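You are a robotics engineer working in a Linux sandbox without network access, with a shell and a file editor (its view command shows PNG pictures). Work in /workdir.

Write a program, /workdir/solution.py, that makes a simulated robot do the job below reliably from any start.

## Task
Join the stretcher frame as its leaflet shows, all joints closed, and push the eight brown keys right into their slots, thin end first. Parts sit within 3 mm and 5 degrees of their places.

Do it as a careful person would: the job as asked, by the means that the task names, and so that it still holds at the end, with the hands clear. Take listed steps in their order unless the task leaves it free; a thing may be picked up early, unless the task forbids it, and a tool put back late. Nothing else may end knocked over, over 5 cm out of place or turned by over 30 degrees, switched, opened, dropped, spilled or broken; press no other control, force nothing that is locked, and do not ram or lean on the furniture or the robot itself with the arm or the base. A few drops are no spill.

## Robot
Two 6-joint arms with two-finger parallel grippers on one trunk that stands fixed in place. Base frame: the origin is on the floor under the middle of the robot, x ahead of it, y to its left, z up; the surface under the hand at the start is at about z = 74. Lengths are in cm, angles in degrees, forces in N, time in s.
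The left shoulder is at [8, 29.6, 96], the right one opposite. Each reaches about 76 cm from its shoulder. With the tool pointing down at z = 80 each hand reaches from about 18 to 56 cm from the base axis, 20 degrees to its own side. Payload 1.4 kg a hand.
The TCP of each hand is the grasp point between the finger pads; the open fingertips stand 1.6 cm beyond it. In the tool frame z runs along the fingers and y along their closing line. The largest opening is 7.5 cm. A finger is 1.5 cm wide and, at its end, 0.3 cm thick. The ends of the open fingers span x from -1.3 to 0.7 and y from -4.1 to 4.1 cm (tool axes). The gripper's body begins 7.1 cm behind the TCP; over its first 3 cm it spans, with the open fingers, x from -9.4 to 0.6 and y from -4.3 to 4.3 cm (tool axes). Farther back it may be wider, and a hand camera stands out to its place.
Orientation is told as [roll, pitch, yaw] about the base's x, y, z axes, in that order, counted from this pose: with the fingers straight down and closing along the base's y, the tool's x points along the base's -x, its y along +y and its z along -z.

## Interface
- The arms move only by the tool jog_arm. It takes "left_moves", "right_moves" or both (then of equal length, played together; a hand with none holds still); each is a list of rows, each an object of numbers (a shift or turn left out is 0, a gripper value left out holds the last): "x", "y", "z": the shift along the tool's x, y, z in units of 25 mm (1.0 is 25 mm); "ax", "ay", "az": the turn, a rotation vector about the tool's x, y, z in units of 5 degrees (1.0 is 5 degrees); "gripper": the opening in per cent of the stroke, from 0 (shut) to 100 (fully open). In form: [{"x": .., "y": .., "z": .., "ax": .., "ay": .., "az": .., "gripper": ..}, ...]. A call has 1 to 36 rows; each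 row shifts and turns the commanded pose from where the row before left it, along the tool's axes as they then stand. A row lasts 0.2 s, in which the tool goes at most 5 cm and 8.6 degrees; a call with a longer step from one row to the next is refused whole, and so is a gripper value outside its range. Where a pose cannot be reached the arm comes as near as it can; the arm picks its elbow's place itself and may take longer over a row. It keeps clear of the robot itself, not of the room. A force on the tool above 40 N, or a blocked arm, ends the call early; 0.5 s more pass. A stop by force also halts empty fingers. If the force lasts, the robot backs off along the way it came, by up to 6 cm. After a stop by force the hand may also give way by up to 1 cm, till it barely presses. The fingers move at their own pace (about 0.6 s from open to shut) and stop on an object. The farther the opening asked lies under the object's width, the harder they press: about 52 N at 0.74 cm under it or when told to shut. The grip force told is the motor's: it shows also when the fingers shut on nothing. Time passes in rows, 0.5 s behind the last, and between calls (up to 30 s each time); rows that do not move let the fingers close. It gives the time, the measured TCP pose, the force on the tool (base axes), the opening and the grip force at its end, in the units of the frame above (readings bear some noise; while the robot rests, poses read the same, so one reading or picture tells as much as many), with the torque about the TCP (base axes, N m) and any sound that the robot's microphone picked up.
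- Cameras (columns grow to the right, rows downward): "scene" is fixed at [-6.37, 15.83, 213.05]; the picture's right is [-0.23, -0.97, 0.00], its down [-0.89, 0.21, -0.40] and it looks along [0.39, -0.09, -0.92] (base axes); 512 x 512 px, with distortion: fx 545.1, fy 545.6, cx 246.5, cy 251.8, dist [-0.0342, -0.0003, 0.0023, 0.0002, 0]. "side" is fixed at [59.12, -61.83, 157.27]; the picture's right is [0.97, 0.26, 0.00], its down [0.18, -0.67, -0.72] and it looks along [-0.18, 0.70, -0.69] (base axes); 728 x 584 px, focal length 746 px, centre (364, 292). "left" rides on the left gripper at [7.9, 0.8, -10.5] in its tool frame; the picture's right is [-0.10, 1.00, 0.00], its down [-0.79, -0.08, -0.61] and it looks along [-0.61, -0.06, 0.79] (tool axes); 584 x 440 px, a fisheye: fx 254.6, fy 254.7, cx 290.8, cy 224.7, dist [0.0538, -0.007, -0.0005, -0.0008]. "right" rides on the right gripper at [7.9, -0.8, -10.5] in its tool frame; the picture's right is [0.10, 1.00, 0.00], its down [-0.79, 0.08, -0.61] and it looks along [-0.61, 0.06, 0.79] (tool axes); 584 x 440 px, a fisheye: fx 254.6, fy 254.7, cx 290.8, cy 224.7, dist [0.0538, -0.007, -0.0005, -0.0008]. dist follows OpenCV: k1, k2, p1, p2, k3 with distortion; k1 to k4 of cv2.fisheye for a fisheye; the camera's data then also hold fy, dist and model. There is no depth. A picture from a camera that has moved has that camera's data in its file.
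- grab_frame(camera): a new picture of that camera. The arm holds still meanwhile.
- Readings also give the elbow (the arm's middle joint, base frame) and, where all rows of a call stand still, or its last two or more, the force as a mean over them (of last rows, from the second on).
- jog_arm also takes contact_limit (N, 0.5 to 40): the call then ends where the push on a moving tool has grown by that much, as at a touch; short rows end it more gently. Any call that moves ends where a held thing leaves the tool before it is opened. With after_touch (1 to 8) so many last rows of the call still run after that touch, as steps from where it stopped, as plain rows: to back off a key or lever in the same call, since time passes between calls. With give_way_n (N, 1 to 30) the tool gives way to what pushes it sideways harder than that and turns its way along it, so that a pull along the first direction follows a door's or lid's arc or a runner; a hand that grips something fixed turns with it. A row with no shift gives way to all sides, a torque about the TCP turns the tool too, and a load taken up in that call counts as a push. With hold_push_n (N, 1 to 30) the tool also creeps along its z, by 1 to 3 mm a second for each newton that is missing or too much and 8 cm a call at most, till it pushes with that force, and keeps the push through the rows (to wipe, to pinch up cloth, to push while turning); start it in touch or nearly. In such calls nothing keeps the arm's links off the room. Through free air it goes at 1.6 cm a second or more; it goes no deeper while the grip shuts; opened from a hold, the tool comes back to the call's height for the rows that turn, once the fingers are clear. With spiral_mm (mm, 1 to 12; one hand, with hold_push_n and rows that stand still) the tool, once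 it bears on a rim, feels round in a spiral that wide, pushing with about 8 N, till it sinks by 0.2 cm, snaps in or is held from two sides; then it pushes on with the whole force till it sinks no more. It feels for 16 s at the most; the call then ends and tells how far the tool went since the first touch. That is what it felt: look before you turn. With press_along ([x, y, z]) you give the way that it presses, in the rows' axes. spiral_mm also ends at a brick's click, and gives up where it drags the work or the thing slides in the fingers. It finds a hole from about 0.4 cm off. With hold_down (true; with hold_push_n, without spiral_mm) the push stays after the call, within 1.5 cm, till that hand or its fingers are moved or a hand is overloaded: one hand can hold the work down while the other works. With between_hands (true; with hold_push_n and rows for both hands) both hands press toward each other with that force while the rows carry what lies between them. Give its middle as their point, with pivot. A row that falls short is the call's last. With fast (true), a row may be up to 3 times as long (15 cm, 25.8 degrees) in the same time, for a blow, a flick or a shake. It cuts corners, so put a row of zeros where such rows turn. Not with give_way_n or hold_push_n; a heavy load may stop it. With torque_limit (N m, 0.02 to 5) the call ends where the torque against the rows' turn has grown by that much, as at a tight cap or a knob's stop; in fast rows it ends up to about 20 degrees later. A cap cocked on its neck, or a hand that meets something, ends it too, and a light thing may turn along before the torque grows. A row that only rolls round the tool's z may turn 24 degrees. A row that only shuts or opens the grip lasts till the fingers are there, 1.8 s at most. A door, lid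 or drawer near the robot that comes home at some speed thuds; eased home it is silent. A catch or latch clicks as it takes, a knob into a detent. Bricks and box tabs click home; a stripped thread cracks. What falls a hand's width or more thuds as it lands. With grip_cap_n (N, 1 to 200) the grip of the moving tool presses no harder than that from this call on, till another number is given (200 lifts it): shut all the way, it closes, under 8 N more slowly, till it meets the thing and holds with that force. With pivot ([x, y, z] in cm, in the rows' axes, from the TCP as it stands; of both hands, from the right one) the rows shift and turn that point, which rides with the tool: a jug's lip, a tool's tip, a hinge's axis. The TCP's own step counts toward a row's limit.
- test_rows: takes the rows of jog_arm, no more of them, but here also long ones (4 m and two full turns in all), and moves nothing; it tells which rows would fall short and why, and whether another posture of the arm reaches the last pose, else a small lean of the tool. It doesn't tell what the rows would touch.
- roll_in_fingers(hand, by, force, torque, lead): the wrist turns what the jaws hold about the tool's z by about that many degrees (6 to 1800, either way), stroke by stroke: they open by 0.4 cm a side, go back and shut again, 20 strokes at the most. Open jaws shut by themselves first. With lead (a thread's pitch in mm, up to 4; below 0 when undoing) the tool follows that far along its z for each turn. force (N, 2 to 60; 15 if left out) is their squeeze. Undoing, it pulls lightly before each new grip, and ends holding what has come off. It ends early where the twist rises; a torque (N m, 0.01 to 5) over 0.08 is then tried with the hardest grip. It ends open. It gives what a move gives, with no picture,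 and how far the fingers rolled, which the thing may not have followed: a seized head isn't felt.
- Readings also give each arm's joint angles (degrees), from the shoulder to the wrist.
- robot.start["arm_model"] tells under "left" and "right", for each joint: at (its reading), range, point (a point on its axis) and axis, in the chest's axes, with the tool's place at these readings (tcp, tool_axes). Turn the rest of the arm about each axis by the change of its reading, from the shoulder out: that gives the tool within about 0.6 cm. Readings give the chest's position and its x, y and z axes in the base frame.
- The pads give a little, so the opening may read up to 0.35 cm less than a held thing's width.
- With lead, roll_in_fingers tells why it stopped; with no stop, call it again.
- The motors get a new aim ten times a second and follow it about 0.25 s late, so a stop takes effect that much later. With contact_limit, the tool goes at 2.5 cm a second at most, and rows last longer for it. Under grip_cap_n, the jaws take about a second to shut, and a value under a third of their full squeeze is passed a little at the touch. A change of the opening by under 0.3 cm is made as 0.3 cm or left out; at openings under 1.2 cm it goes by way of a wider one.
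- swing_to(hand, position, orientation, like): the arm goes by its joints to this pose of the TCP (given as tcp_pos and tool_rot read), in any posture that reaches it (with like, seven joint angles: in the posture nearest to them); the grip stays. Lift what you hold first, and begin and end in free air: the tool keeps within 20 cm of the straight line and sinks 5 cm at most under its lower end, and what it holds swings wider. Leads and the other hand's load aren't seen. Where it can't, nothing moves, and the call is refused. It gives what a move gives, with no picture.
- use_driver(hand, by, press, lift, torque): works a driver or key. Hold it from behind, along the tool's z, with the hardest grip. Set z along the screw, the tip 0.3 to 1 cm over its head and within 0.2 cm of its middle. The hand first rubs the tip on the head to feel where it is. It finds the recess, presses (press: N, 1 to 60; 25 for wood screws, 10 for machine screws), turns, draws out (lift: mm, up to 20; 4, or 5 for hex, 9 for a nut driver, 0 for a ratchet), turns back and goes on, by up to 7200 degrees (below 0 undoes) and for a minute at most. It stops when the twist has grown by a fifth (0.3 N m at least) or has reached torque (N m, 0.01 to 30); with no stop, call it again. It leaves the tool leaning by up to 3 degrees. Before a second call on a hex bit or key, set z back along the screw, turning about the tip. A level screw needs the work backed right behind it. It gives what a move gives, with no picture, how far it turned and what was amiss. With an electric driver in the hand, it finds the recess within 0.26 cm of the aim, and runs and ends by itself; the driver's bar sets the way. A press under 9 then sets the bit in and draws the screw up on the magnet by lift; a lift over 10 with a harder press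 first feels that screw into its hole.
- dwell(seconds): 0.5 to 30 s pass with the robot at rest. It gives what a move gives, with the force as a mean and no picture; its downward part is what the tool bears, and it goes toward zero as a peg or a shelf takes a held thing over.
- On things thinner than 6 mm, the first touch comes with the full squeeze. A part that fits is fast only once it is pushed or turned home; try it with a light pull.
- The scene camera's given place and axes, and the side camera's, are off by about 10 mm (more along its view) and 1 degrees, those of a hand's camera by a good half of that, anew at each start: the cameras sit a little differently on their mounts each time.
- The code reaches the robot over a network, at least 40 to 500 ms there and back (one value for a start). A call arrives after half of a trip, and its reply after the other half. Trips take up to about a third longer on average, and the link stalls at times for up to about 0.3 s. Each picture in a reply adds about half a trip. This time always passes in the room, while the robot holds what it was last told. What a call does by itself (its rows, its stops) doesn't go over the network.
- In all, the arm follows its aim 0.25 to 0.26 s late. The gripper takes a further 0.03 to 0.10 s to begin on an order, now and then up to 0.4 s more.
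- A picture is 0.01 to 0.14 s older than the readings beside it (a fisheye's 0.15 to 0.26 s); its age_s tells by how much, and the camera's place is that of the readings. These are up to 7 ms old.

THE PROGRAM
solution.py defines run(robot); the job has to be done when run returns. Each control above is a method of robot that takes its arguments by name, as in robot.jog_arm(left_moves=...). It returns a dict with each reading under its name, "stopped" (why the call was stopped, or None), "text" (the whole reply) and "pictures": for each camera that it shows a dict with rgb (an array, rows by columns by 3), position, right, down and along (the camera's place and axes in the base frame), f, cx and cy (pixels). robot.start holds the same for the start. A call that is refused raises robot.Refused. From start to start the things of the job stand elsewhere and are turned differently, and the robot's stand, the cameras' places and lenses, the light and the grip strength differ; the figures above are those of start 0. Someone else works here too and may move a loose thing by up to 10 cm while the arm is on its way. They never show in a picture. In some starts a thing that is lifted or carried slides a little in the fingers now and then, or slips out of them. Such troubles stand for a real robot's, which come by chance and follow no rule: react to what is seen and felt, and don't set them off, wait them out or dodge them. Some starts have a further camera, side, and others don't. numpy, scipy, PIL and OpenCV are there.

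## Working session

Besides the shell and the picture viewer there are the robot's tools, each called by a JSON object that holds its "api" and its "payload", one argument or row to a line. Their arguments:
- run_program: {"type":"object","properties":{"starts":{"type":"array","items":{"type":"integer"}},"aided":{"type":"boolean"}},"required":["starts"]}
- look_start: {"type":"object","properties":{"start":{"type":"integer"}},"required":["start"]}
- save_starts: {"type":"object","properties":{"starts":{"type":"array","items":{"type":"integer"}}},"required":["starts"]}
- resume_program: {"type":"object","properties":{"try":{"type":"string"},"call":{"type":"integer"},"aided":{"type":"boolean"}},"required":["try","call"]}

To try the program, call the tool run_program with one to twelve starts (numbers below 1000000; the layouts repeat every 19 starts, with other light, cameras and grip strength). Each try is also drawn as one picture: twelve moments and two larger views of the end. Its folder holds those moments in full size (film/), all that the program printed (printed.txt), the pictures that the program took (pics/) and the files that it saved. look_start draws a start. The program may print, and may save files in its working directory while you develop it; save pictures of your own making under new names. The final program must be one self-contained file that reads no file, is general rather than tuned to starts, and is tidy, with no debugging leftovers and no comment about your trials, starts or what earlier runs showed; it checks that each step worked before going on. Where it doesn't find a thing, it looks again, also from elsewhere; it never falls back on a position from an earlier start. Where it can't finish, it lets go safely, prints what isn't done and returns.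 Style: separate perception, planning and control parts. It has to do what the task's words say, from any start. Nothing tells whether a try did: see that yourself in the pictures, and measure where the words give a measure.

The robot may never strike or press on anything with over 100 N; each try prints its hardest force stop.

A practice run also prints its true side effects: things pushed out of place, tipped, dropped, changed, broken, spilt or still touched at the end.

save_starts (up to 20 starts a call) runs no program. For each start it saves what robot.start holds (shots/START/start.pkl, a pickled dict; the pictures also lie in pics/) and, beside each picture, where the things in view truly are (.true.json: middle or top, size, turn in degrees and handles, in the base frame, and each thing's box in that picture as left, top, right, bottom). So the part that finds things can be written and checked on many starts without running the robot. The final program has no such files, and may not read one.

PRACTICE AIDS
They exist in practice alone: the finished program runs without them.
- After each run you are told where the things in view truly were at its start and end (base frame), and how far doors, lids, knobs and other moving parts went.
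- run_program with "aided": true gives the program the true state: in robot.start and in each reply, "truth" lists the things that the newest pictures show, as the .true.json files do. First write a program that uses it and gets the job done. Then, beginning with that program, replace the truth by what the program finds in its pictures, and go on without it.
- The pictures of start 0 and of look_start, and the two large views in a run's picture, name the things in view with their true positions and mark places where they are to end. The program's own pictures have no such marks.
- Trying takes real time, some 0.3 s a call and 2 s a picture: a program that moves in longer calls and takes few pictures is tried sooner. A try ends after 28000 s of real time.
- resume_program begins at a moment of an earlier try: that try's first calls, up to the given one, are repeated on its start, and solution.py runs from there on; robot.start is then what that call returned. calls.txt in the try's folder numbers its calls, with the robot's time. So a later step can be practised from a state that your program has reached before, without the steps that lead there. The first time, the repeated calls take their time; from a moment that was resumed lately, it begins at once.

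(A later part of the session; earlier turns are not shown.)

```bash
cd /workdir && cat src/75_skills.py
```

```text
# ======================================================================================
# Control: looking, taking, laying down, sliding and keying
# ======================================================================================

PARKED = {"left": pose((18, 52, 97), TOOL_DOWN), "right": pose((18, -52, 97), TOOL_DOWN)}
LIGHT_GRIP, KEY_GRIP, FIRM_GRIP = 3.0, 12.0, 25.0
TOUCH = 18.0            # a rise in force that friction alone doesn't give
LOWEST_TIP = TABLE_Z + 0.15
HOVER, PRELOAD = 0.3, 0.35      # how high a bar is lined up, and how far under the bench it is then told to be


def backed_off(tool, height):
    """The tool drawn back along its fingers till their tips are at this height."""
    lowest = hand_at(tool, 4.0)[:, 2].min()
    return tool @ pose((0, 0, -max(height - lowest, 0) / max(-tool[2, 2], 0.5)))


def top_of(thing):
    return thing.pose[2, 3] + thing.shape.half[2]


class Skills:
    """The single acts of the job. Each checks its outcome and raises a Setback if that is wrong."""

    def __init__(self, robot, planner):
        self.planner, self.eyes, self.world = planner, planner.eyes, planner.world
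        self.arms = {name: Arm(robot, self.world, name) for name in HANDS}
        self.aimed = []     # the hand and the pose that it was last sent to

    def park(self, *names):
        """Takes hands to the robot's sides, out of the way and out of the fixed camera's view."""
        for arm in map(self.arms.get, names):
            if norm(arm.tool[:3, 3] - PARKED[arm.name][:3, 3]) < 6:
                continue
            if self.eyes.terrain is None:
                arm.move(PARKED[arm.name])
            else:
                arm.move(*self.planner.space().travel(arm.model, PARKED[arm.name], arm.opening))

    def reach(self, name, tool, opening):
        """Brings an empty hand to a pose."""
        self.park(*(other for other in HANDS if other != name))
        arm = self.arms[name]
        self.aimed = [(arm.model, tool)]
        arm.move(*self.planner.space().travel(arm.model, tool, opening), opening=opening)
        return arm

    def survey(self):
        self.park(*HANDS)
        self.eyes.survey()

    def view(self, points, normal=UP, names=HANDS, height=86.0):
        """Looks at points of a face with a hand's camera."""
        name, tool = self.planner.viewpoint(points, normal, names, height)
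        self.reach(name, tool, FULL_OPENING)
        return self.eyes.look(name)

    def hover(self, name, opening, thing, over, tolerance):
        """Brings a hand to the pose that over() gives for the thing, and corrects it by what the camera shows."""
        planned = thing.pose
        arm = self.reach(name, shifted(over(), 1.5 * UP), opening)
        for again in (False, True, True):
            if thing in self.eyes.look(name).misfits and thing.shown >= 25 and thing not in self.world.joined:
                self.world.lose(thing)
            moved = difference(thing.pose, planned)
            if thing.lost or norm(moved[:3]) > 1.2 or norm(moved[3:]) > 10:
                raise Setback("the part has moved")
            off = norm(difference(over(), arm.tool)[:2])
            arm.steer(over(), shift=0.1, turn=0.5)
            if off < (2 if again else 1) * tolerance:
                break
        return arm

    @staticmethod
    def descend(arm, tool, tolerance):
        for _ in range(2):
            arm.steer(tool, speed=0.8, shift=tolerance, turn=0.6, contact_limit=TOUCH)
            miss = difference(tool, arm.tool)[:3]
            if norm(miss) < 0.4:
                break
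            if arm.lead[:3] @ unit(miss) > 0.8:
                raise Setback("the fingers are blocked")

    def take(self, thing, name, hold):
        """Closes a hand on a part."""
        is_key = thing.shape is KEY
        height = top_of(thing) + 0.6
        if thing in self.world.joined and is_key:
            height = BAR_TOP + 0.3
        arm = self.hover(name, hold.opening, thing, lambda: backed_off(thing.pose @ hold.tool, height),
                         0.0 if is_key else 0.3)
        tool = thing.pose @ hold.tool
        self.descend(arm, shifted(tool, max(LOWEST_TIP - hand_at(tool, hold.opening)[:, 2].min(), 0) * UP),
                     0.07 if is_key else 0.15)
        arm.grip(0, KEY_GRIP if is_key else FULL_FORCE)
        self.world.attach(thing, arm.model)
        self.world.seat(thing, (0.05, 0.05, 0.04, 1, 1, 3) if is_key else (0.04, 0.05, 0.08, 1, 0.5, 0.5))
        if not is_key and (thing.tumbled or not hold.skew):
            self.feel_side(arm)
        self.check_grip(arm)
        return arm

    @staticmethod
    def feel_side(arm):
        """A bar is higher than wide, so the opening tells whether it lies on its side."""
        bar = arm.load
        for shape in (bar.shape.kind, ROLLED[bar.shape.kind]):
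            if -0.13 < arm.opening - 2 * shape.core[1] < 0.06:
                bar.tumbled = False
                if shape is not bar.shape:
                    bar.shape = shape
                    raise Setback("the bar lies on another face")

    @staticmethod
    def grips(arm):
        return -0.5 < arm.opening - 2 * arm.load.shape.core[1] < 0.6

    def check_grip(self, arm):
        if not self.grips(arm):
            raise Setback("the part is not between the fingers")

    def look_at_load(self, arm, doubt=0.08):
        """Sees how the part lies in the fingers; it may have slid."""
        self.check_grip(arm)
        thing = arm.load
        self.world.loosen([thing], doubt * np.array([1, 0.25, 1, 5, 20, 5]), arm.tool)
        if thing not in self.eyes.look(arm.name).seen and thing.shape is not KEY:
            self.set_down(arm, shifted(arm.tool, self.drop_of(thing) * UP), 0.8)
            raise Setback("the part has slid in the fingers")

    def drop_of(self, thing):
        """How far a part in the hand must rise to rest on what is under it."""
        return min(self.planner.space(thing).rise(apply(thing.pose, footprint(thing.shape)), 0.0), 0.0)

    @staticmethod
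    def rise_of(arm):
        """How far a key in the hand must rise to clear the bars; a bar stays low."""
        return max(BAR_TOP + 1 - arm.load.pose[2, 3], 0) if arm.load.shape is KEY else 0.0

    def lift(self, arm):
        tool = shifted(arm.tool, (1.5 if arm.load.shape is KEY else 0.9) * UP)
        arm.move(in_reach(arm.model, tool), speed=0.8)
        self.look_at_load(arm)

    def carry(self, arm, path):
        self.aimed = [(arm.model, path[-1])]
        arm.move(*path, speed=2.5, turn=6.0)
        self.look_at_load(arm)

    def lay(self, arm, where):
        """Lowers the part in the hand to a pose on the bench and lets go."""
        thing = arm.load
        tool = where @ inverse(thing.grip)
        tool = shifted(tool, max(LOWEST_TIP - hand_at(tool, arm.opening)[:, 2].min(), 0.04) * UP)
        arm.steer(shifted(tool, max(thing.pose[2, 3] - where[2, 3], 0.5) * UP), shift=0.1, turn=0.4, tries=2)
        self.set_down(arm, tool, 0.15)

    def set_down(self, arm, tool, doubt):
        """Lowers the hand to a pose, or till the part in it stands, and lets go."""
        thing = arm.load
        try:
            arm.steer(tool, speed=0.8, shift=0.12, turn=0.6, tries=2, contact_limit=TOUCH)
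        except Setback:
            doubt = 0.8
        self.let_go(arm)
        self.world.loosen([thing], doubt * np.array([1, 1, 1.5, 13, 13, 20 if thing.shape is KEY else 5]))
        self.world.rest([thing], rest_height(thing.shape))
        self.withdraw(arm, top_of(thing))

    def let_go(self, arm, gap=1.3):
        arm.grip(arm.opening + gap)
        self.world.detach(arm.load)

    def withdraw(self, arm, top):
        """Draws the fingers back from a part, and sees how it lies."""
        arm.move(backed_off(arm.tool, top + 1.5), speed=1.5)
        self.eyes.look(arm.name)

    def pull(self, bar, plan):
        """Lays the shut fingers over a bar's far edge and draws it nearer."""
        arm = self.hover(plan.name, 0.0, bar, lambda: shifted(bar.pose @ plan.hold.tool, 1.3 * UP), 0.2)
        way = -np.sign(plan.hold.skew) * bar.pose[:3, 1]
        arm.nudge(-1.3 * UP, 0.5)
        self.world.put(bar, plan.result, (1, 1, 0.003, 0.02, 0.02, 6))
        bar.tumbled = True
        arm.nudge(0.5 * way - 1.3 * UP, 0.4)
        arm.nudge(plan.length * way, 0.6)
        arm.nudge(5 * UP)
        self.eyes.look(arm.name)

    def drag(self, key, grasp, step):
        """Sets the shut fingertips on a key and drags it over the bench."""
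        arm = self.hover(grasp.name, 0.0, key, lambda: backed_off(key.pose @ grasp.hold.tool, BAR_TOP + 0.3), 0.0)
        self.descend(arm, key.pose @ grasp.hold.tool, 0.1)
        arm.press_to(arm.model.reading[2, 3], PRELOAD)
        self.world.put(key, shifted(key.pose, step), (0.7, 0.7, 0.003, 0.02, 0.02, 12))
        arm.shove(step)
        arm.relax()
        self.withdraw(arm, BAR_TOP)

    def rake(self, frame, grasp, way):
        """Sweeps the shut fingertips low over the bench; the next sweep will go another way."""
        start, *_, end = way @ grasp.hold.tool
        arm = self.reach(grasp.name, backed_off(start, BAR_TOP + 1.5), 0.0)
        self.planner.shunned.append((arm.model, start))
        self.descend(arm, start, 0.15)
        arm.nudge((end - start)[:3, 3], 0.5)
        if frame:
            self.jolt(frame)
        self.withdraw(arm, BAR_TOP)

    def tip_over(self, arm, where, side):
        """Tips the bar in the hand, which lies on its side, over its edge and lets it fall upright."""
        bar = arm.load
        shape, to_tool = bar.shape, inverse(bar.grip)
        tools = [where @ tipped(shape, side, angle) @ to_tool for angle in np.linspace(0, TIPPING, 6)]
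        arm.move(*shifted(tools, LOW_LIFT * UP), speed=1.5, turn=5.0)
        with contextlib.suppress(Setback):
            arm.steer(tools[-1], speed=0.5, shift=0.12, turn=1.0, contact_limit=TOUCH)
        self.let_go(arm, 0.5)
        bar.shape, bar.tumbled, bar.facing = shape.kind, True, min(bar.facing, 1.0)
        self.world.put(bar, level(where @ tipped(shape, side, 90), BAR_Z), (1, 1, 0.003, 0.02, 0.02, 4))
        arm.move(arm.tool @ pose((0, 0, -4)), speed=0.6)
        arm.move(in_reach(arm.model, shifted(arm.tool, 5 * UP)), speed=1.5)
        self.eyes.look(arm.name)

    def jolt(self, frame):
        """Something has touched the frame: it may have moved as a whole, and each bar by itself."""
        bars = [bar for bar in frame.bars() if not bar.holder]
        self.world.loosen(bars, (0.15, 0.15, 0, 0, 0, 0.4))
        for bar in bars:
            self.world.loosen([bar], (0.1, 0.1, 0, 0, 0, 0.4))

    def slide(self, frame, bar, grasp):
        """Slides a bar that lies before its joints home along the bench."""
        arm = self.take(bar, grasp.name, grasp.hold)
        floor = arm.model.reading[2, 3]
        self.eyes.look(arm.name)
        if frame.entered(bar):
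            arm.press_to(floor, PRELOAD)
            self.ease(arm, frame)
        else:
            self.thread(arm, frame, floor)
        for gap in (0.5, 0.0, 0.0):
            before = frame.misfit(bar).gap
            if before > gap + 0.25:
                self.glide(arm, frame, gap)
                if frame.misfit(bar).gap > max(before - 0.15, 0.7):
                    break
        arm.relax()
        if bar is frame.closing:
            self.square_up(arm, frame)
        else:
            self.straighten(arm, frame)
        self.leave_bar(arm)

    def thread(self, arm, frame, floor):
        """Gets the tenons into the mortises; where one misses, it draws the bar in the hand back and tries anew."""
        bar = arm.load
        for _ in range(2 if bar is frame.closing else 3):
            self.line_up(arm, frame, floor)
            self.ease(arm, frame)
            self.glide(arm, frame, ENTERED - 0.6)
            if not frame.entered(bar) and frame.misfit(bar).gap < ENTERED:
                self.glide(arm, frame, 0.7)
            if frame.entered(bar):
                return
            slack = max(arm.opening - 2 * bar.shape.core[1], 0)
            arm.relax()
            arm.shove((max(TENON_LENGTH + 0.2 - frame.misfit(bar).gap, 0.2) + slack) * frame.stamped.pose[:3, 1])
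            arm.relax()
            arm.grip(0)
            self.world.seat(bar, (0.04, 0.02, 0.08, 0.3, 0.5, 0.3))
            self.jolt(frame)
            self.world.loosen(frame.pieces, (0.1, 0.3, 0, 0, 0, 1), frame.stamped.pose)
            self.look_at_load(arm)
        raise Setback("a tenon does not go in")

    def press(self, frame, bar, grasp, farther):
        """Presses the joined frame shut by one of its long bars, and pushes it so much farther."""
        arm = self.take(bar, grasp.name, grasp.hold)
        self.square_up(arm, frame, farther)
        self.leave_bar(arm)

    def square_up(self, arm, frame, farther=0.0):
        """Pushes the long bar in the hand against the rest, and shifts it along itself till the frame is square."""
        bar = arm.load
        others = [other for other in frame.bars() if other is not bar]
        arm.grip(0, LIGHT_GRIP)
        self.world.seat(bar, (0.04, 0.02, 0.08, 0.3, 0.5, 0.3))
        self.settle(arm)
        push = max(frame.widest_gap(), 0) + 0.1 + farther
        for _ in range(5 + int(farther)):
            arm.shove(bar.pose[:3, :3] @ (frame.racking(), min(push, 1.0), 0), bar.pose[:3, 1])
            self.settle(arm)
            self.world.loosen([bar], (0.08, 0, 0, 0, 0, 0), bar.pose)
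            self.world.shift(others, max(-frame.misfit(frame.closing).gap, 0) * bar.pose[:3, 1])
            frame.link_pieces()
            self.world.loosen(others, (0.15, 0.2, 0, 0, 0, 0.6), bar.pose)
            for piece in frame.pieces:
                self.world.loosen([piece], (0.05, 0.1, 0, 0, 0, 1.0), piece.pose)
            self.jolt(frame)
            self.eyes.look(arm.name)
            push = max(push - 1.0, 0.05)
            if any(other.lost for other in others):
                raise Setback("the frame has moved")
            if abs(frame.racking()) < 0.08 and push < 0.1:
                break
        arm.relax()

    def leave_bar(self, arm):
        bar = arm.load
        self.let_go(arm)
        self.world.loosen([bar], (0.05, 0.05, 0.1, 1, 1, 0.3))
        self.world.rest([bar], BAR_Z)
        self.withdraw(arm, BAR_TOP)

    def line_up(self, arm, frame, floor):
        """Sets the bar in the hand down right before its joints. floor is the height read while it lies on the bench."""
        bar, bias = arm.load, 0.0
        for _ in range(3):
            for again in (False, True, True):
                tool = shifted(frame.mouth(bar), HOVER * UP - bias * frame.stamped.pose[:3, 0]) @ inverse(bar.grip)
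                if again and (arm.tool - tool)[:3, 3] @ frame.stamped.pose[:3, 1] > 0.8:
                    raise Setback("the frame has moved")
                arm.steer(tool, speed=0.6, turn=0.4)
                self.look_at_load(arm, 0.02)
                if abs(frame.off_line(bar) + bias) < 0.08:
                    break
            aimed = frame.off_line(bar)
            arm.press_to(floor, PRELOAD / (2 if bar is frame.closing else 1))
            self.settle(arm)
            if abs(frame.off_line(bar)) < 0.12:
                break
            bias = np.clip(frame.off_line(bar) - aimed, -0.2, 0.2)
            arm.nudge((PRELOAD + HOVER) * UP)

    def ease(self, arm, frame):
        """Loosens the grip, so that the bar lies flat on the bench whatever the wrist does.

        A piece is then kept pressed down lightly; the closing bar is left free, to be pushed by one finger.
        """
        bar = arm.load
        if bar is frame.closing:
            self.let_go(arm, 0.4)
            self.world.rest([bar], BAR_Z)
            way, slack = -frame.stamped.pose[:3, 1], arm.opening / 2 - bar.shape.half[1]
            arm.nudge((slack + 0.1) * way + HOVER * UP, 0.2)
            self.world.shift([bar], max((arm.tool - bar.pose)[:3, 3] @ way - slack, 0) * way)
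            self.world.attach(bar, arm.model)
            self.world.loosen([bar], (0.02, 0.05, 0, 0, 0, 0.3), arm.tool)
        else:
            arm.grip(0, LIGHT_GRIP)
            self.settle(arm)

    def settle(self, arm):
        self.world.loosen([arm.load], (0.015, 0.02, 0.1, 1, 2, 0.3), arm.tool)
        self.world.rest([arm.load], BAR_Z)

    def step_to(self, arm, where):
        """The level step of the tool that takes the bar in it to a pose."""
        return difference(where @ inverse(level(arm.load.pose, BAR_Z)) @ arm.tool, arm.tool)

    def glide(self, arm, frame, gap):
        """Moves the bar in the hand over the bench till it is this far from home, and sees where it has got to."""
        bar, stamped = arm.load, frame.stamped
        way, across = -unit(stamped.pose[:3, 1] * (1, 1, 0)), unit(stamped.pose[:3, 0] * (1, 1, 0))
        for _ in range(10):
            step, misfit = self.step_to(arm, frame.place_of(bar, gap)), frame.misfit(bar)
            ahead = misfit.gap - gap
            if ahead < 0.06:
                break
            stride = 0.25 if misfit.gap > TENON_LENGTH - 0.1 else 0.6
            guided = bar is frame.closing and misfit.gap < TENON_LENGTH - 0.7
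            aside = 0 if guided else -0.5 * np.clip(frame.off_line(bar), -0.3, 0.3) * min(ahead / 0.25, 1)
            turn = 0 if bar is frame.closing else 0.4 * step[5]
            arm.nudge(np.r_[min(ahead + 0.05, stride) * way + aside * across, 0, 0, turn], 0.25)
            self.settle(arm)
        pushed = [other for other in frame.bars() if other is not bar] if bar is frame.closing else [stamped]
        beyond = max(-frame.misfit(bar).gap, 0)
        frame.keep_solid()
        self.world.shift(pushed, beyond * way)
        self.world.loosen(pushed, (0.05, 0.3, 0, 0, 0, 0.8), stamped.pose)
        self.jolt(frame)
        self.eyes.look(arm.name)
        frame.keep_solid()
        if stamped.lost:
            raise Setback("the frame has moved")

    def straighten(self, arm, frame):
        """Swings a piece that is home about its joint till it stands square."""
        piece = arm.load
        for _ in range(3):
            near, far = frame.tenons(piece)
            if abs(far) < 0.07:
                break
            joint = frame.place_of(piece, 0)[:3, 3] - (SHORT_HALF + 1) * frame.stamped.pose[:3, 1]
            swing = pose(joint) @ flat(0, 0, 0, np.degrees(far / (2 * SHORT_HALF + 3.2))) @ pose(-joint)
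            arm.nudge(self.step_to(arm, swing @ level(piece.pose, BAR_Z)), 0.3)
            self.settle(arm)

    def aim(self, arm, slot, offset):
        """Brings the tip of the key in the hand to just before its slot; gives the step that is still to be made.

        The joints stick, so the height that counts is the mean of those after a swing up and a swing down.
        """
        key = arm.load

        def miss():
            return apply(slot.key_at(-0.3), (KEY_HALF, *offset)) - apply(key.pose, (KEY_HALF, 0, 0))

        step = miss()
        for _ in range(3):
            arm.wiggle(step, 0.25, 2)
            first = miss()[2]
            arm.wiggle(np.zeros(3), -0.25, 1)
            self.eyes.look(arm.name)
            step = np.r_[miss()[:2], (first + miss()[2]) / 2]
            if norm(step) < 0.2:
                break
        return step

    def gauge(self, arm, frame, slot):
        """Sees where the key in the hand has got to after it has pushed on a slot's bar."""
        self.jolt(frame)
        self.world.loosen([slot.bar], (0, 0.2, 0, 0, 0, 0.6), slot.bar.pose)
        self.world.loosen([arm.load], (0.05, 0.02, 0.05, 0.5, 2, 0.5), arm.tool)
        self.eyes.look(arm.name)
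        self.check_grip(arm)

    def enter(self, arm, frame, slot):
        """Puts the key in the hand part way into its slot, and leaves it there."""
        key = arm.load
        if slot.tip_of(key)[0] < 0:
            ready = slot.key_at(KEY_READY, True)
            arm.steer(shifted(ready, (key.pose[2, 3] - ready[2, 3]) * UP) @ inverse(key.grip), shift=0.15, turn=1, tries=2)
            self.descend(arm, ready @ inverse(key.grip), 0.15)
        for aside, above in ((0, 0.05), (-0.1, -0.2), (0.1, 0.3)):
            if slot.tip_of(key)[0] <= KEY_CAUGHT:
                self.seek(arm, frame, slot, (aside * (slot.corner or 1) - 0.04 * slot.corner, above))
            if slot.tip_of(key)[0] > KEY_CAUGHT:
                self.follow_slot(arm, frame, slot)
            if slot.holds(key) or not self.draw_out(arm, frame, slot):
                self.leave_key(arm, slot)
                return self.withdraw(arm, BAR_TOP)
            if frame.openness() > 1.2:
                break
        raise Setback("a key does not go in")

    def seek(self, arm, frame, slot, offset):
        """Feels for a slot's mouth with the tip of the key in the hand; a firm grip keeps the key from yielding."""
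        key = arm.load
        arm.grip(0, FIRM_GRIP)
        self.look_at_load(arm)
        if norm(apply(inverse(key.grip), FINGERTIPS) - KEY_PINCH) > 0.55 or slot.tilt_of(key) > 4.5:
            raise Setback("the key has shifted in the fingers")
        arm.nudge(self.aim(arm, slot, offset), 0.2)
        way, aside = slot.key_at(0)[:3, :2].T
        arm.grope(way, 0.4 * aside, 0.42)
        self.gauge(arm, frame, slot)

    def follow_slot(self, arm, frame, slot):
        """Works a key that has found its slot on, for as long as it gains; a light grip lets it follow the slot."""
        key, before = arm.load, 0.0
        arm.grip(0, LIGHT_GRIP)
        depth, _, above = slot.tip_of(key)
        while before + KEY_CAUGHT < depth < KEY_ENTRY - 0.3:
            lower = above - 0.07 - np.clip(above - 0.07, -0.15, 0.15)
            arm.wiggle((KEY_ENTRY + 0.15 - depth) * slot.key_at(0, True)[:3, 0] - lower * UP, 0.18, 5)
            self.gauge(arm, frame, slot)
            before, (depth, _, above) = depth, slot.tip_of(key)

    def draw_out(self, arm, frame, slot):
        """Works the key in the hand back till its tip is clear of the slot; tells whether it has come out."""
        key, before = arm.load, np.inf
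        depth = slot.tip_of(key)[0]
        while slot.meets(key) and depth < before - 0.3:
            arm.relax()
            arm.wiggle(-(depth + 1.1) * slot.key_at(0, True)[:3, 0], 0.15 * (depth > KEY_CAUGHT), 3)
            self.gauge(arm, frame, slot)
            before, depth = depth, slot.tip_of(key)[0]
        return not slot.meets(key) or depth < KEY_STUCK

    def leave_key(self, arm, slot):
        """Lets go of a key that sticks in its slot."""
        key = arm.load
        arm.relax()
        self.let_go(arm, 0.6)
        where = inverse(slot.bar.pose) @ key.pose
        self.world.tie(key, slot.bar, slot.bar.pose @ level(where, 0), (0.1, 0.1, 0.05, 1, 2, 2))

    def squeeze(self, frame, slot, key, grasp):
        """Closes the jaws across a key and its bar, which pushes the key home; tells whether they met the key."""
        spare = (KEY_HOME - slot.tip_of(key)[0]) / 2

        def tool(back):
            return slot.key_at(KEY_HOME) @ pose((-back, 0, 0)) @ grasp.hold.tool

        arm = self.hover(grasp.name, FULL_OPENING, slot.bar, lambda: backed_off(tool(spare), BAR_TOP + 0.5), 0.15)
        self.descend(arm, tool(spare), 0.1)
        arm.steer(tool(0), speed=0.4, tries=1)
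        arm.grip(0, 2 * LIGHT_GRIP)
        span = arm.grip(0, FIRM_GRIP)
        arm.grip(span + 1.0)
        self.jolt(frame)
        met = span > KEY_SPAN - 0.5
        if met:
            depth = min(KEY_HOME + KEY_SPAN - span * abs(grasp.hold.tool[0, 1]), KEY_HOME)
            self.world.tie(key, slot.bar, slot.key_at(depth), (0.06, 0.06, 0.03, 1, 1, 2))
            key.driven = depth > KEY_HOME - 0.15
        else:
            self.world.unsettle(key)
        self.withdraw(arm, BAR_TOP)
        return met

    def recover(self, frame):
        """After a setback: puts down whatever a hand still holds, and raises the hands."""
        for arm in self.arms.values():
            for _ in range(3):
                if arm.load and self.grips(arm):
                    with contextlib.suppress(Setback):
                        self.put_down(arm, frame)
            thing = arm.load
            if thing:
                self.world.lose(thing)
                arm.grip(max(arm.opening, 2 * thing.shape.half[1]) + 0.8)
            if hand_at(arm.tool, arm.opening)[:, 2].min() < BAR_TOP + 1:
                if frame:
                    self.jolt(frame)
                try:
                    self.withdraw(arm, BAR_TOP)
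                except Setback:
                    arm.move(in_reach(arm.model, shifted(arm.tool, 5 * UP)), speed=1.5)

    def put_down(self, arm, frame):
        thing = arm.load
        for slot in frame.slots if frame and thing.shape is KEY else ():
            if slot.holds(thing) or not self.draw_out(arm, frame, slot):
                return self.leave_key(arm, slot)
        if thing.pose[2, 3] > rest_height(thing.shape) + 0.35:
            try:
                arm.move(in_reach(arm.model, shifted(arm.tool, (0.5 + self.rise_of(arm)) * UP)), speed=1.5)
                where, path, _ = Route(self.planner, thing).destination(arm.name, False)
                self.carry(arm, path)
                return self.lay(arm, where)
            except Setback:
                if not arm.load or not self.grips(arm):
                    raise
                return self.set_down(arm, shifted(arm.tool, self.drop_of(thing) * UP), 0.3)
        arm.relax()
        self.let_go(arm, 0.8)
        self.world.loosen([thing], (0.3, 0.3, 0.3, 3, 3, 3))
        self.world.rest([thing], rest_height(thing.shape))
```

```bash
cd /workdir && cat src/50_holds.py | sed -n 1,150p; grep -n "KEY_\|RACK\|RAIL" src/20_shapes.py | head -30
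```

```text
# ======================================================================================
# Planning: the frame's layout and the ways to take hold of its parts
# ======================================================================================

FRAME_DEPTH = BAR_WIDTH + 2 * SHORT_HALF        # from the stamped bar's middle to the other long bar's
STAGING_GAP = TENON_LENGTH + 0.6                # how far from home a part is laid down before it is slid in
LEAST_WAIT = FRAME_DEPTH + 2 * STAGING_GAP      # where the other long bar leaves just enough room for that
KEY_HOME, KEY_ENTRY, KEY_READY = 2.4, 1.6, -1.2     # depths of a key's tip in its slot
KEY_CAUGHT = 0.22                                   # a tip that is seen this deep has found its slot
KEY_STUCK = 0.8                                     # a key that jams this deep stays there by itself
KEY_HELD = 1.2                                      # from here on the jaws can span the key and its bar
KEY_SPAN = BAR_WIDTH + 2 * KEY_HALF - KEY_HOME
KEY_PINCH = np.array([-2.0, 0, -0.18])          # where the fingertips hold a key
KEY_SLANT = 7.0                                 # the second key of a corner passes the first at this angle

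SHALLOW, TIPPING = 1.3, 62.0    # a bar on its side is held this near its top, and let go at this tilt
PALM = lattice(np.linspace(-9.4, 0.6, 11), np.linspace(-4.3, 4.3, 7), [-6.8])       # in the tool frame
LENS = np.array([[7.9, 0.0, -10.5]])
FINGERTIPS = np.array([0.1, 0, 1.6])

# Homes in the stamped bar's frame; the slots of the short bars face inward.
SHORT_HOMES = [flat(side * CORNER_AT, FRAME_DEPTH / 2, 0, side * 90) for side in (1, -1)]
BRACE_HOMES = [flat(0, FRAME_DEPTH / 2, 0, yaw) for yaw in (90, -90)]
CLOSING_HOME = flat(0, FRAME_DEPTH, 0, 180)

Hold = namedtuple("Hold", "tool opening cost skew")
Zone = namedtuple("Zone", "pose half")


class Holds:
    """A family of tool poses in a part's frame, as arrays."""

    def __init__(self, holds):
        self.holds = holds
        self.tools, self.openings, self.costs, self.skews = (np.array(column) for column in zip(*holds))

    def __getitem__(self, index):
        return self.holds[index]


def tool_at(tip, flip, pitch, skew):
    """The tool with its fingertips about a point: pitched about its closing line, then skewed about the part's x."""
    matrix = rot((skew, 0, 0)) @ rot((0, pitch, 0)) @ rot((0, 0, flip)) @ TOOL_DOWN
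    return pose(tip - matrix @ FINGERTIPS, matrix)


def tip_drop(pitch, skew, opening):
    """How far the fingertips' lowest corner lies under their middle."""
    return 0.6 * abs(np.sin(np.radians(pitch))) + (opening / 2 + 0.3) * abs(np.sin(np.radians(skew)))


def headroom(shape, points):
    """How high the lowest of these points that lie over a bar is above it."""
    over = (np.abs(points[:, :2]) < shape.core[:2] + 0.3).all(1)
    return (points[over, 2] - shape.core[2]).min(initial=np.inf)


def bar_hold(shape, depth, at, flip, pitch, skew):
    """A hold with the fingertips this far under a bar's top, or as far as the hand's body and its camera allow.

    A skewed hold bears on the far top edge and low on the near face; the bar then rolls flat against the pads.
    """
    sine, cosine = np.sin(np.radians(abs(skew))), np.cos(np.radians(skew))
    opening = 2 * shape.core[1] * cosine + 2.7 * sine + (1.2 if skew else 1.6)
    height = shape.core[2] - depth + tip_drop(pitch, skew, opening)
    held = tool_at(np.array([at, 0, height]), flip, pitch, 0)
    lack = max(0.2 - headroom(shape, apply(held, PALM)), 1.8 - headroom(shape, apply(held, LENS)), 0)
    aside = (0.35 - height) * np.tan(np.radians(skew))
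    cost = 0.08 * abs(at) + (pitch / 30) ** 2 + (skew / 12) ** 2 + lack
    if depth - lack < (2.6 if skew else min(depth, 2.0)):
        cost = np.inf
    return Hold(tool_at(np.array([at, aside, height + lack]), flip, pitch, skew), opening, cost, skew)


def key_hold(flip, pitch, skew):
    """Keys are held by the head, with the fingertips hardly under their lower face."""
    tip = KEY_PINCH + tip_drop(pitch, 0, 0) * UP
    return Hold(tool_at(tip, flip, pitch, skew), 3.2, (pitch / 9) ** 2 + (skew / 12) ** 2, skew)


@functools.cache
def holds_for(shape):
    """The upright holds on a part, and all holds: those once for each skew, in the same order."""
    if shape is KEY:
        holds = [key_hold(flip, pitch, skew) for skew in (0, 8, -8, 16, -16, 23, -23)
                 for flip in (0, 180) for pitch in (0, 7, -7, 14, -14)]
    else:
        places = (0, 3, -3, 4.5, -4.5) if shape.kind is LONG else (0, 1.5, -1.5, 5, -5)
        shallow = [SHALLOW] * (shape is not shape.kind)
        holds = [bar_hold(shape, depth, at, flip, pitch, skew) for skew in (0, 8, -8, 15, -15, 21, -21)
                 for depth in [2 * shape.core[2] - (0.5 if skew else 0.7)] + shallow for at in places for flip in (0, 180)
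                 for pitch in (0, 12, -12, 24, -24, 35, -35, 45, -45)]
    return Holds([hold for hold in holds if not hold.skew]), Holds(holds)


@functools.cache
def hooks_for(shape):
    """Shut fingers laid over a bar's far top edge, or a tenon's, to draw it nearer."""
    edges = [(at, *shape.core[1:], flip) for flip in (0, 180)
             for at in ((0, 6, -6, 12, -12, 18, -18) if shape.kind is LONG else (0, 5.5, -5.5))]
    if shape.kind is not LONG:
        edges += [(at, *shape.corners[1, :, 1:].max(0), flip) for at, flip in ((8.3, 0), (-8.3, 180))]
    hooks = []
    for (at, half, top, flip), side, lean, pitch in itertools.product(edges, (1, -1), range(30, 63, 4),
                                                                      (0, 15, -15, 30, -30)):
        tool = tool_at(np.array([at, side * half, top]), flip, pitch, side * lean)
        tool = tool @ pose((0, 0.45 * np.sign(tool[2, 1]), 1.0))
        if headroom(shape, apply(tool, HAND_POINTS[HAND_POINTS[:, 2] < -1])) > 0.15:
            cost = (lean / 30) ** 2 + (pitch / 30) ** 2 + 0.06 * (shape.core[0] - abs(at))
            hooks.append(Hold(tool, 0.0, cost, side * lean))
    return Holds(hooks)


@functools.cache
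def key_touches():
    """Shut fingertips set on a key, to drag it."""
    return Holds([Hold(tool_at(np.array([at, 0, KEY_THICK / 2]), flip, pitch, skew), 0.0,
                       abs(at) + (pitch / 15) ** 2 + (skew / 15) ** 2, skew)
                  for at, flip, pitch, skew in lattice((0, -1.6, 1.6), range(0, 360, 45), (0, 15, -15), (0, 15, -15))])


def tipped(shape, side, angle):
    """How a bar moves, in its own frame, as it is tipped to one side over its lower edge."""
    edge = shape.core * (0, side, -1)
    return pose(edge, rot((-side * angle, 0, 0))) @ pose(-edge)


@functools.cache
def squeezes_for(corner):
    """Jaws across a key that is home and its bar, in the key's frame; corner is the side of a key to keep clear of."""
    holds = []
    for flip, pitch, skew in itertools.product((90, -90), (0, 12, -12, 22, -22), (0, 7, -7, 13, -13)):
        turn = flat(0, 0, 0, 90)
        tool = turn @ tool_at(np.zeros(3), flip - 90, pitch, skew)
        if tool[1, 0] * corner < 0 and tool[1, 2] * corner < -0.01:
            continue
        aside = -corner * (0.25 if tool[1, 0] * corner > 0 else 0.5)
        inner = -KEY_SPAN / 2 * tool[2, 1] * np.sign(tool[0, 1])
        tool = shifted(tool, (KEY_SPAN / 2 - KEY_HALF, aside, tip_drop(pitch, 0, 0) - 0.55 - inner))
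        holds.append(Hold(tool, 7.5, (pitch / 15) ** 2 + (skew / 7) ** 2 + abs(aside), skew))
    return Holds(holds)


class Slot:
    """A key slot. corner is the side, in the key's frame, on which the corner's first key stands (0: it is the first)."""

    def __init__(self, bar, at):
        self.bar, self.at = bar, at
        self.corner = np.sign(at) if bar.shape is SHORT else 0

13:KEY_HALF, KEY_THICK, KEY_HEAD, KEY_TIP, KEY_BEVEL = 2.49, 0.5, 1.82, 1.14, 0.14
14:RACK_HALF, RACK_PLATE, RACK_TOP = (11.0, 7.5), 0.4, 1.62
15:RAIL_AT, RAIL_WIDTH, RAIL_HALF = 4.0, 2.52, 10.5
102:    return Shape([(taper([(-KEY_HALF, KEY_HEAD, KEY_THICK), (KEY_HALF - KEY_BEVEL, KEY_TIP, KEY_THICK),
103:                          (KEY_HALF, KEY_TIP - 2.4 * KEY_BEVEL, KEY_THICK - 2 * KEY_BEVEL)]), BROWN)], 0.1)
108:    blocks = box(-RACK_HALF[0], RACK_HALF[0], -RACK_HALF[1], RACK_HALF[1], 0, RACK_PLATE) if plate else []
109:    for y in (-RAIL_AT, RAIL_AT):
110:        blocks += box(-RAIL_HALF, RAIL_HALF, y - RAIL_WIDTH / 2, y + RAIL_WIDTH / 2, RACK_PLATE, RACK_TOP)
121:KEY, RACK, RAILS = key_shape(), rack_shape(), rack_shape(plate=False)
126:    return TABLE_Z if shape is RACK else TABLE_Z + shape.core[2]
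```

```bash
cd /workdir && sed -n 1,125p src/55_space.py; grep -n "def seat" -A22 src/40_world.py; grep -n "def attach" -A14 src/40_world.py; grep -n "def lose" -A14 src/40_world.py; grep -n "def best_fit" -A14 src/35_search.py;  grep -n "def absent" -A18 src/35_search.py; cat dev/ck.py
```

```text
# ======================================================================================
# Planning: room for the hand, and paths through it
# ======================================================================================

LEAST_MARGIN = 2.0      # to the joints' limits, in a plan
DARING = -1.5           # the margin of a last resort, which also passes things more closely
BLOCKED = 8.0           # the cost of moving a part out of the way first
LOW_LIFT = 1.3          # how high a part is carried over the bare bench
STAND_X, STAND_TOP = 16.0, 93.0     # the room that the robot's own stand takes
HEEL = ((-6.6, -4.8), (-8.1, -5.2), (-9.6, -5.5))       # x and z along the rear edge of a finger's root


def hand_outline():
    """Points on the shut hand, and the side to which each one goes as the fingers open."""
    rows = []
    depths, *columns = np.array(FINGER_SECTIONS).T
    for (k, z), side in itertools.product(enumerate((1.6, 1.3, 0.9, 0.5, 0.1, -0.5, -1.1, -1.8, -2.5, -3.2, -3.8, -4.5, -5.2)), (1, -1)):
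        x0, x1, inner, outer = (np.interp(z, depths, column) for column in columns)
        rows += [(x, side * outer, z, side) for x in np.linspace(x0, x1, 1 if k % 2 else int((x1 - x0) / 1.3) + 2)]
    rows += [(x, side * y, z, side) for (x, z), y, side in itertools.product(HEEL, (0.4, 1.6, 2.8), (1, -1))]
    body = lattice((-9.8, -6.2, -2.6, 1), (-4.7, -1.6, 1.6, 4.7), [-6.8], [0])
    wrist = lattice((-11, -4.5, 2), (-6, 0, 6), (-13, -21), [0])
    camera = lattice((6, 10.5), (-3, 0, 3), (-8.3, -14), [0])
    rows = np.vstack([rows, body, wrist, camera])
    return rows[:, :3], rows[:, 3:] * (0, 0.5, 0)


HAND_POINTS, HAND_SPREAD = hand_outline()


def hand_at(tools, openings):
    """Points on the hand at each pose."""
    local = HAND_POINTS + np.asarray(openings)[..., None, None] * HAND_SPREAD
    return local @ np.swapaxes(tools[..., :3, :3], -1, -2) + tools[..., None, :3, 3]


def in_reach(hand, tools):
    """The poses, drawn toward the arm's base as far as its elbow and wrist need, and kept off the robot's stand."""
    inward = unit((hand.kinematics.base - tools[..., :3, 3]) * (1, 1, 0))
    for _ in range(20):
        joints = hand.joints_for(tools)
        tools = shifted(tools, 0.4 * inward * ((joints[..., 2:3] < 39) | (joints[..., 3:4] > hand.kinematics.range[3, 1] - 2)))
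    points = hand_at(tools, hand.opening)
    nearest = np.where(points[..., 2] < STAND_TOP, points[..., 0], np.inf).min(-1)
    return shifted(tools, np.maximum(STAND_X - nearest, 0)[..., None] * (1, 0, 0))


class Space:
    """Height maps of what is in the way: hard for what stays, soft for what may be there, loose for the parts."""

    def __init__(self, terrain, loose=(), fixed=(), shunned=()):
        self.bench, self.things, self.shunned = terrain.bench, list(loose), shunned
        self.soft = cv2.dilate(terrain.top, disc(2))
        self.hard = np.minimum(self.soft, SURE_HEIGHT)
        self.hard[MAP_X < STAND_X] = STAND_TOP
        self.loose = np.full_like(self.hard, TABLE_Z)
        self.labels = np.zeros(self.hard.shape, np.int32)
        for thing in fixed:
            self.draw(self.hard, thing, 0)
        for index, thing in enumerate(loose):
            self.draw(self.loose, thing, 1 << index)
        self.tight = cv2.erode(self.hard, disc(1))

    def draw(self, heights, thing, label):
        margin = 0 if thing.shape is RACK else 0.25
        for block in apply(thing.pose, thing.shape.corners[thing.shape.material != HOLE]):
            hull = cv2.convexHull(np.stack(cells_of(block)[::-1], 1))
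            mask = cv2.fillConvexPoly(np.zeros(heights.shape, np.uint8), hull, 1)
            mask = cv2.polylines(mask, [hull], True, 1, 2 if margin else 1) > 0
            heights[mask] = np.maximum(heights[mask], block[:, 2].max() + margin)
            self.labels[mask] |= label

    def rate(self, hand, tools, openings, least=LEAST_MARGIN):
        """The cost of having the tool at each pose, and the loose things that it would touch, as bits."""
        margins = np.minimum(hand.margins(tools), hand.margins(shifted(tools, 3 * UP)) + 1)
        cost, touched = np.full(margins.shape, np.inf), np.zeros(margins.shape, np.int32)
        ok = margins >= least
        points = hand_at(tools[ok], np.broadcast_to(openings, margins.shape)[ok])
        cells, z = cells_of(points), points[..., 2]
        touched[ok] = np.bitwise_or.reduce(np.where(z < self.loose[cells], self.labels[cells], 0), -1)
        doubtful = (z < self.soft[cells]).mean(-1)
        cost[ok] = np.where((z < (self.tight if least == DARING else self.hard)[cells]).any(-1), np.inf,
                            2 * (doubtful > 0) + 20 * doubtful + (np.maximum(10 - margins[ok], 0) / 6) ** 2)
        for failed in (tool for other, tool in self.shunned if other is hand):
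            apart = np.abs(tools - failed)
            cost += 4 * np.exp(-apart[..., :2, 3].sum(-1) / 5 - apart[..., :3, :3].sum((-2, -1)))
        return cost + BLOCKED * (touched != 0) + 10 * (least == DARING), touched

    def rate_holds(self, hand, poses, holds, least=LEAST_MARGIN):
        """Like rate, for each of the holds on a part at each of the poses."""
        cost, touched = self.rate(hand, poses[..., None, :, :] @ holds.tools, holds.openings, least)
        return cost + holds.costs, touched

    def free_holds(self, hand, poses, holds, least=LEAST_MARGIN):
        """The cost of the holds that touch nothing at these poses."""
        cost, touched = self.rate_holds(hand, poses, holds, least)
        return np.where(touched, np.inf, cost)

    def named(self, bits):
        return [thing for index, thing in enumerate(self.things) if bits >> index & 1]

    def room(self):
        """The distance from each cell to the nearest thing."""
        free = np.maximum(self.hard, self.loose) <= TABLE_Z
        return cv2.distanceTransform(free.astype(np.uint8), cv2.DIST_L2, 5) * CELL

    def rise(self, points, clearance, heights=None):
        """How far each row of points must rise to clear what lies under it."""
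        cells = cells_of(points)
        under = np.maximum(self.hard, self.loose)[cells] if heights is None else heights[cells]
        return (under + clearance - points[..., 2]).max(-1)

    def travel(self, hand, target, opening):
        """Poses for the empty hand on its way to the target, by its joints and over everything."""
        start, end = hand.joints, hand.kinematics.solve(hand.reading_for(target))
        count = int(max(np.abs(end - start).max() / 8, norm(target[:3, 3] - hand.tool[:3, 3]) / 3)) + 2
        tools = np.array([hand.tool_at(joints) for joints in np.linspace(start, end, count)])
        points = hand_at(tools, max(opening, hand.opening))
        way = np.r_[0, np.cumsum(np.linalg.norm(np.diff(tools[:, :3, 3], axis=0), axis=1))]
        doubt = np.minimum(self.rise(points, 1.0, self.soft), np.minimum(way, way[-1] - way))
        lifts = maximum_filter1d(np.maximum(self.rise(points, 1.5), 0), 3)
        return list(in_reach(hand, shifted(tools, np.maximum(lifts, doubt)[:, None] * UP))) + [target]

    def carry(self, hand, thing, goal):
        """Poses for the hand that take the thing in it to right above a goal, or None if there is no way."""
203:    def seat(self, thing, spread):
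204-        """The pads have closed on a thing: they centre it between them and turn it parallel to them."""
205-        grip = thing.grip
206-        middle = apply(grip, apply(inverse(grip), (0, 0, 1)) * (1, 0, 0))
207-        turn = np.degrees(np.cross(grip[:3, 1], (0, np.sign(grip[1, 1]), 0)))
208-        thing.grip = pose(middle * (1, 0, 1), rot(turn)) @ pose(-middle) @ grip
209-        self.carry()
210-        self.loosen([thing], spread + np.abs(np.r_[middle * (0, 0.3, 0), 0.3 * turn]), thing.holder.tool)
211-
212-    def detach(self, thing):
213-        self.restate(thing, self.dependence(thing))
214-        thing.holder = thing.host = thing.grip = None
215-
216-    def lose(self, thing):
217-        thing.tumbled |= thing.holder is not None and thing.shape is not KEY
218-        self.detach(thing)
219-        thing.lost = True
220-
221-    def tie(self, key, bar, where, spread):
222-        """A key is known to have this pose by its place in a bar."""
223-        self.put(key, where, np.zeros(6))
224-        key.host, key.grip = bar, inverse(bar.pose) @ where
225-        self.loosen([key], spread, where)
196:    def attach(self, thing, hand=None, bar=None):
197-        """From now on the thing moves with the hand, or with the bar."""
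198-        rows = self.dependence(thing)
199-        thing.holder, thing.host = hand, bar
200-        self.restate(thing, both(thing.base[:3, :3].T) @ (rows - self.through_base(thing)))
201-        thing.grip = inverse(thing.base) @ thing.pose
202-
203-    def seat(self, thing, spread):
204-        """The pads have closed on a thing: they centre it between them and turn it parallel to them."""
205-        grip = thing.grip
206-        middle = apply(grip, apply(inverse(grip), (0, 0, 1)) * (1, 0, 0))
207-        turn = np.degrees(np.cross(grip[:3, 1], (0, np.sign(grip[1, 1]), 0)))
208-        thing.grip = pose(middle * (1, 0, 1), rot(turn)) @ pose(-middle) @ grip
209-        self.carry()
210-        self.loosen([thing], spread + np.abs(np.r_[middle * (0, 0.3, 0), 0.3 * turn]), thing.holder.tool)
216:    def lose(self, thing):
217-        thing.tumbled |= thing.holder is not None and thing.shape is not KEY
218-        self.detach(thing)
219-        thing.lost = True
220-
221-    def tie(self, key, bar, where, spread):
222-        """A key is known to have this pose by its place in a bar."""
223-        self.put(key, where, np.zeros(6))
224-        key.host, key.grip = bar, inverse(bar.pose) @ where
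225-        self.loosen([key], spread, where)
226-
227-    def loosen(self, things, spread, frame=None):
228-        """The things may have moved together by this spread, told in a frame (else about their middle)."""
229-        if frame is None:
230-            frame = pose(np.mean([t.pose[:3, 3] for t in things], 0))
83:def best_fit(view, shapes, where, others):
84-    """Like snapped, for the best of several shapes; a bar is taken to lie on its side only if that is plain."""
85-    bodies = [snapped(view, shape, level(where, rest_height(shape)) if shape.kind in ROLLED else where, others)
86-              for shape in shapes]
87-    return max(bodies, key=lambda body: body.merit - 0.08 * (body.shape is not body.shape.kind))
88-
89-
90-def surface(view, body, points):
91-    """Where points on a body's surface lie in the picture, and whether each is in plain sight."""
92-    local = apply(view.local(body), points.reshape(-1, 3))
93-    distance, _, _ = cast(view, view.bodies, unit(local))
94-    pixels = view.pixels(local)
95-    seen = view.inside(pixels) & (np.abs(distance - np.linalg.norm(local, axis=1)) < 0.15)
96-    return pixels.reshape(points.shape[:-1] + (2,)), seen.reshape(points.shape[:-1])
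97-
99:def absent(view, body):
100-    """Whether the place where a body's top should show has plainly not its colour."""
101-    pixels, seen = surface(view, body, lattice(np.linspace(-0.9, 0.9, 16), (-0.2, 0.2), [1]) * body.shape.core)
102-    colours = view.colours
103-    colour = sample(colours.key if body.shape is KEY else np.maximum(colours.wood, colours.glare), pixels)
104-    return seen.sum() >= 8 and colour[seen].mean() < 0.6
105-
106-
107-def hole_cue(view, body):
108-    """Evidence that a bar's holes are in the face that its pose names (above 0) or in the opposite one.
109-
110-    A face that looks blank counts for little, since a hole seen from above shows its lit floor.
111-    """
112-    evidence = 0.0
113-    patch = lattice((0.0, -1.9, 1.9), [0], np.linspace(-0.4, 0.4, 5)).reshape(3, 5, 3)
114-    for side in (1, -1):
115-        for centre in body.shape.holes[np.abs(body.shape.holes[:, 0]) < CORNER_AT - 1]:
116-            pixels, seen = surface(view, body, centre * (1, side, 1) + patch)
117-            if seen.all() and norm(pixels[0, -1] - pixels[0, 0]) > 3:
exec(open('/workdir/dev/lib.py').read())
from PIL import Image
R_LONG,R_SHORT,R_BRACE=ROLLED.values()
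class U(pickle.Unpickler):
    def persistent_load(s,p): return None if p[0]=='robot' else globals()[p[1]]
def ck(run,n): return U(open(f'/workdir/runs/{run}/ck/{n:04d}.pkl','rb')).load()[1]
def picture(run,n):
    num=lambda f:int(os.path.basename(f).split('_')[0]);k=sorted(map(num,glob.glob(f'/workdir/runs/{run}/fit/*'))).index(n);f=sorted((f for f in glob.glob(f'/workdir/runs/{run}/pics/*.png') if num(f)),key=num)[k];p=json.load(open(f[:-3]+'json'));p['rgb']=np.array(Image.open(f).convert('RGB'));return p,f.split('_')[-1][:-4]
def PP(x,y,z,a,b,c): return pose((x,y,z),Rotation.from_euler('xyz',(a,b,c),degrees=True).as_matrix())
def pp(p):
    e=Rotation.from_matrix(p[:3,:3]).as_euler('xyz',degrees=True);return f'[{p[0,3]:.2f} {p[1,3]:.2f} {p[2,3]:.2f}|{e[0]:.1f} {e[1]:.1f} {e[2]:.1f}]'
```

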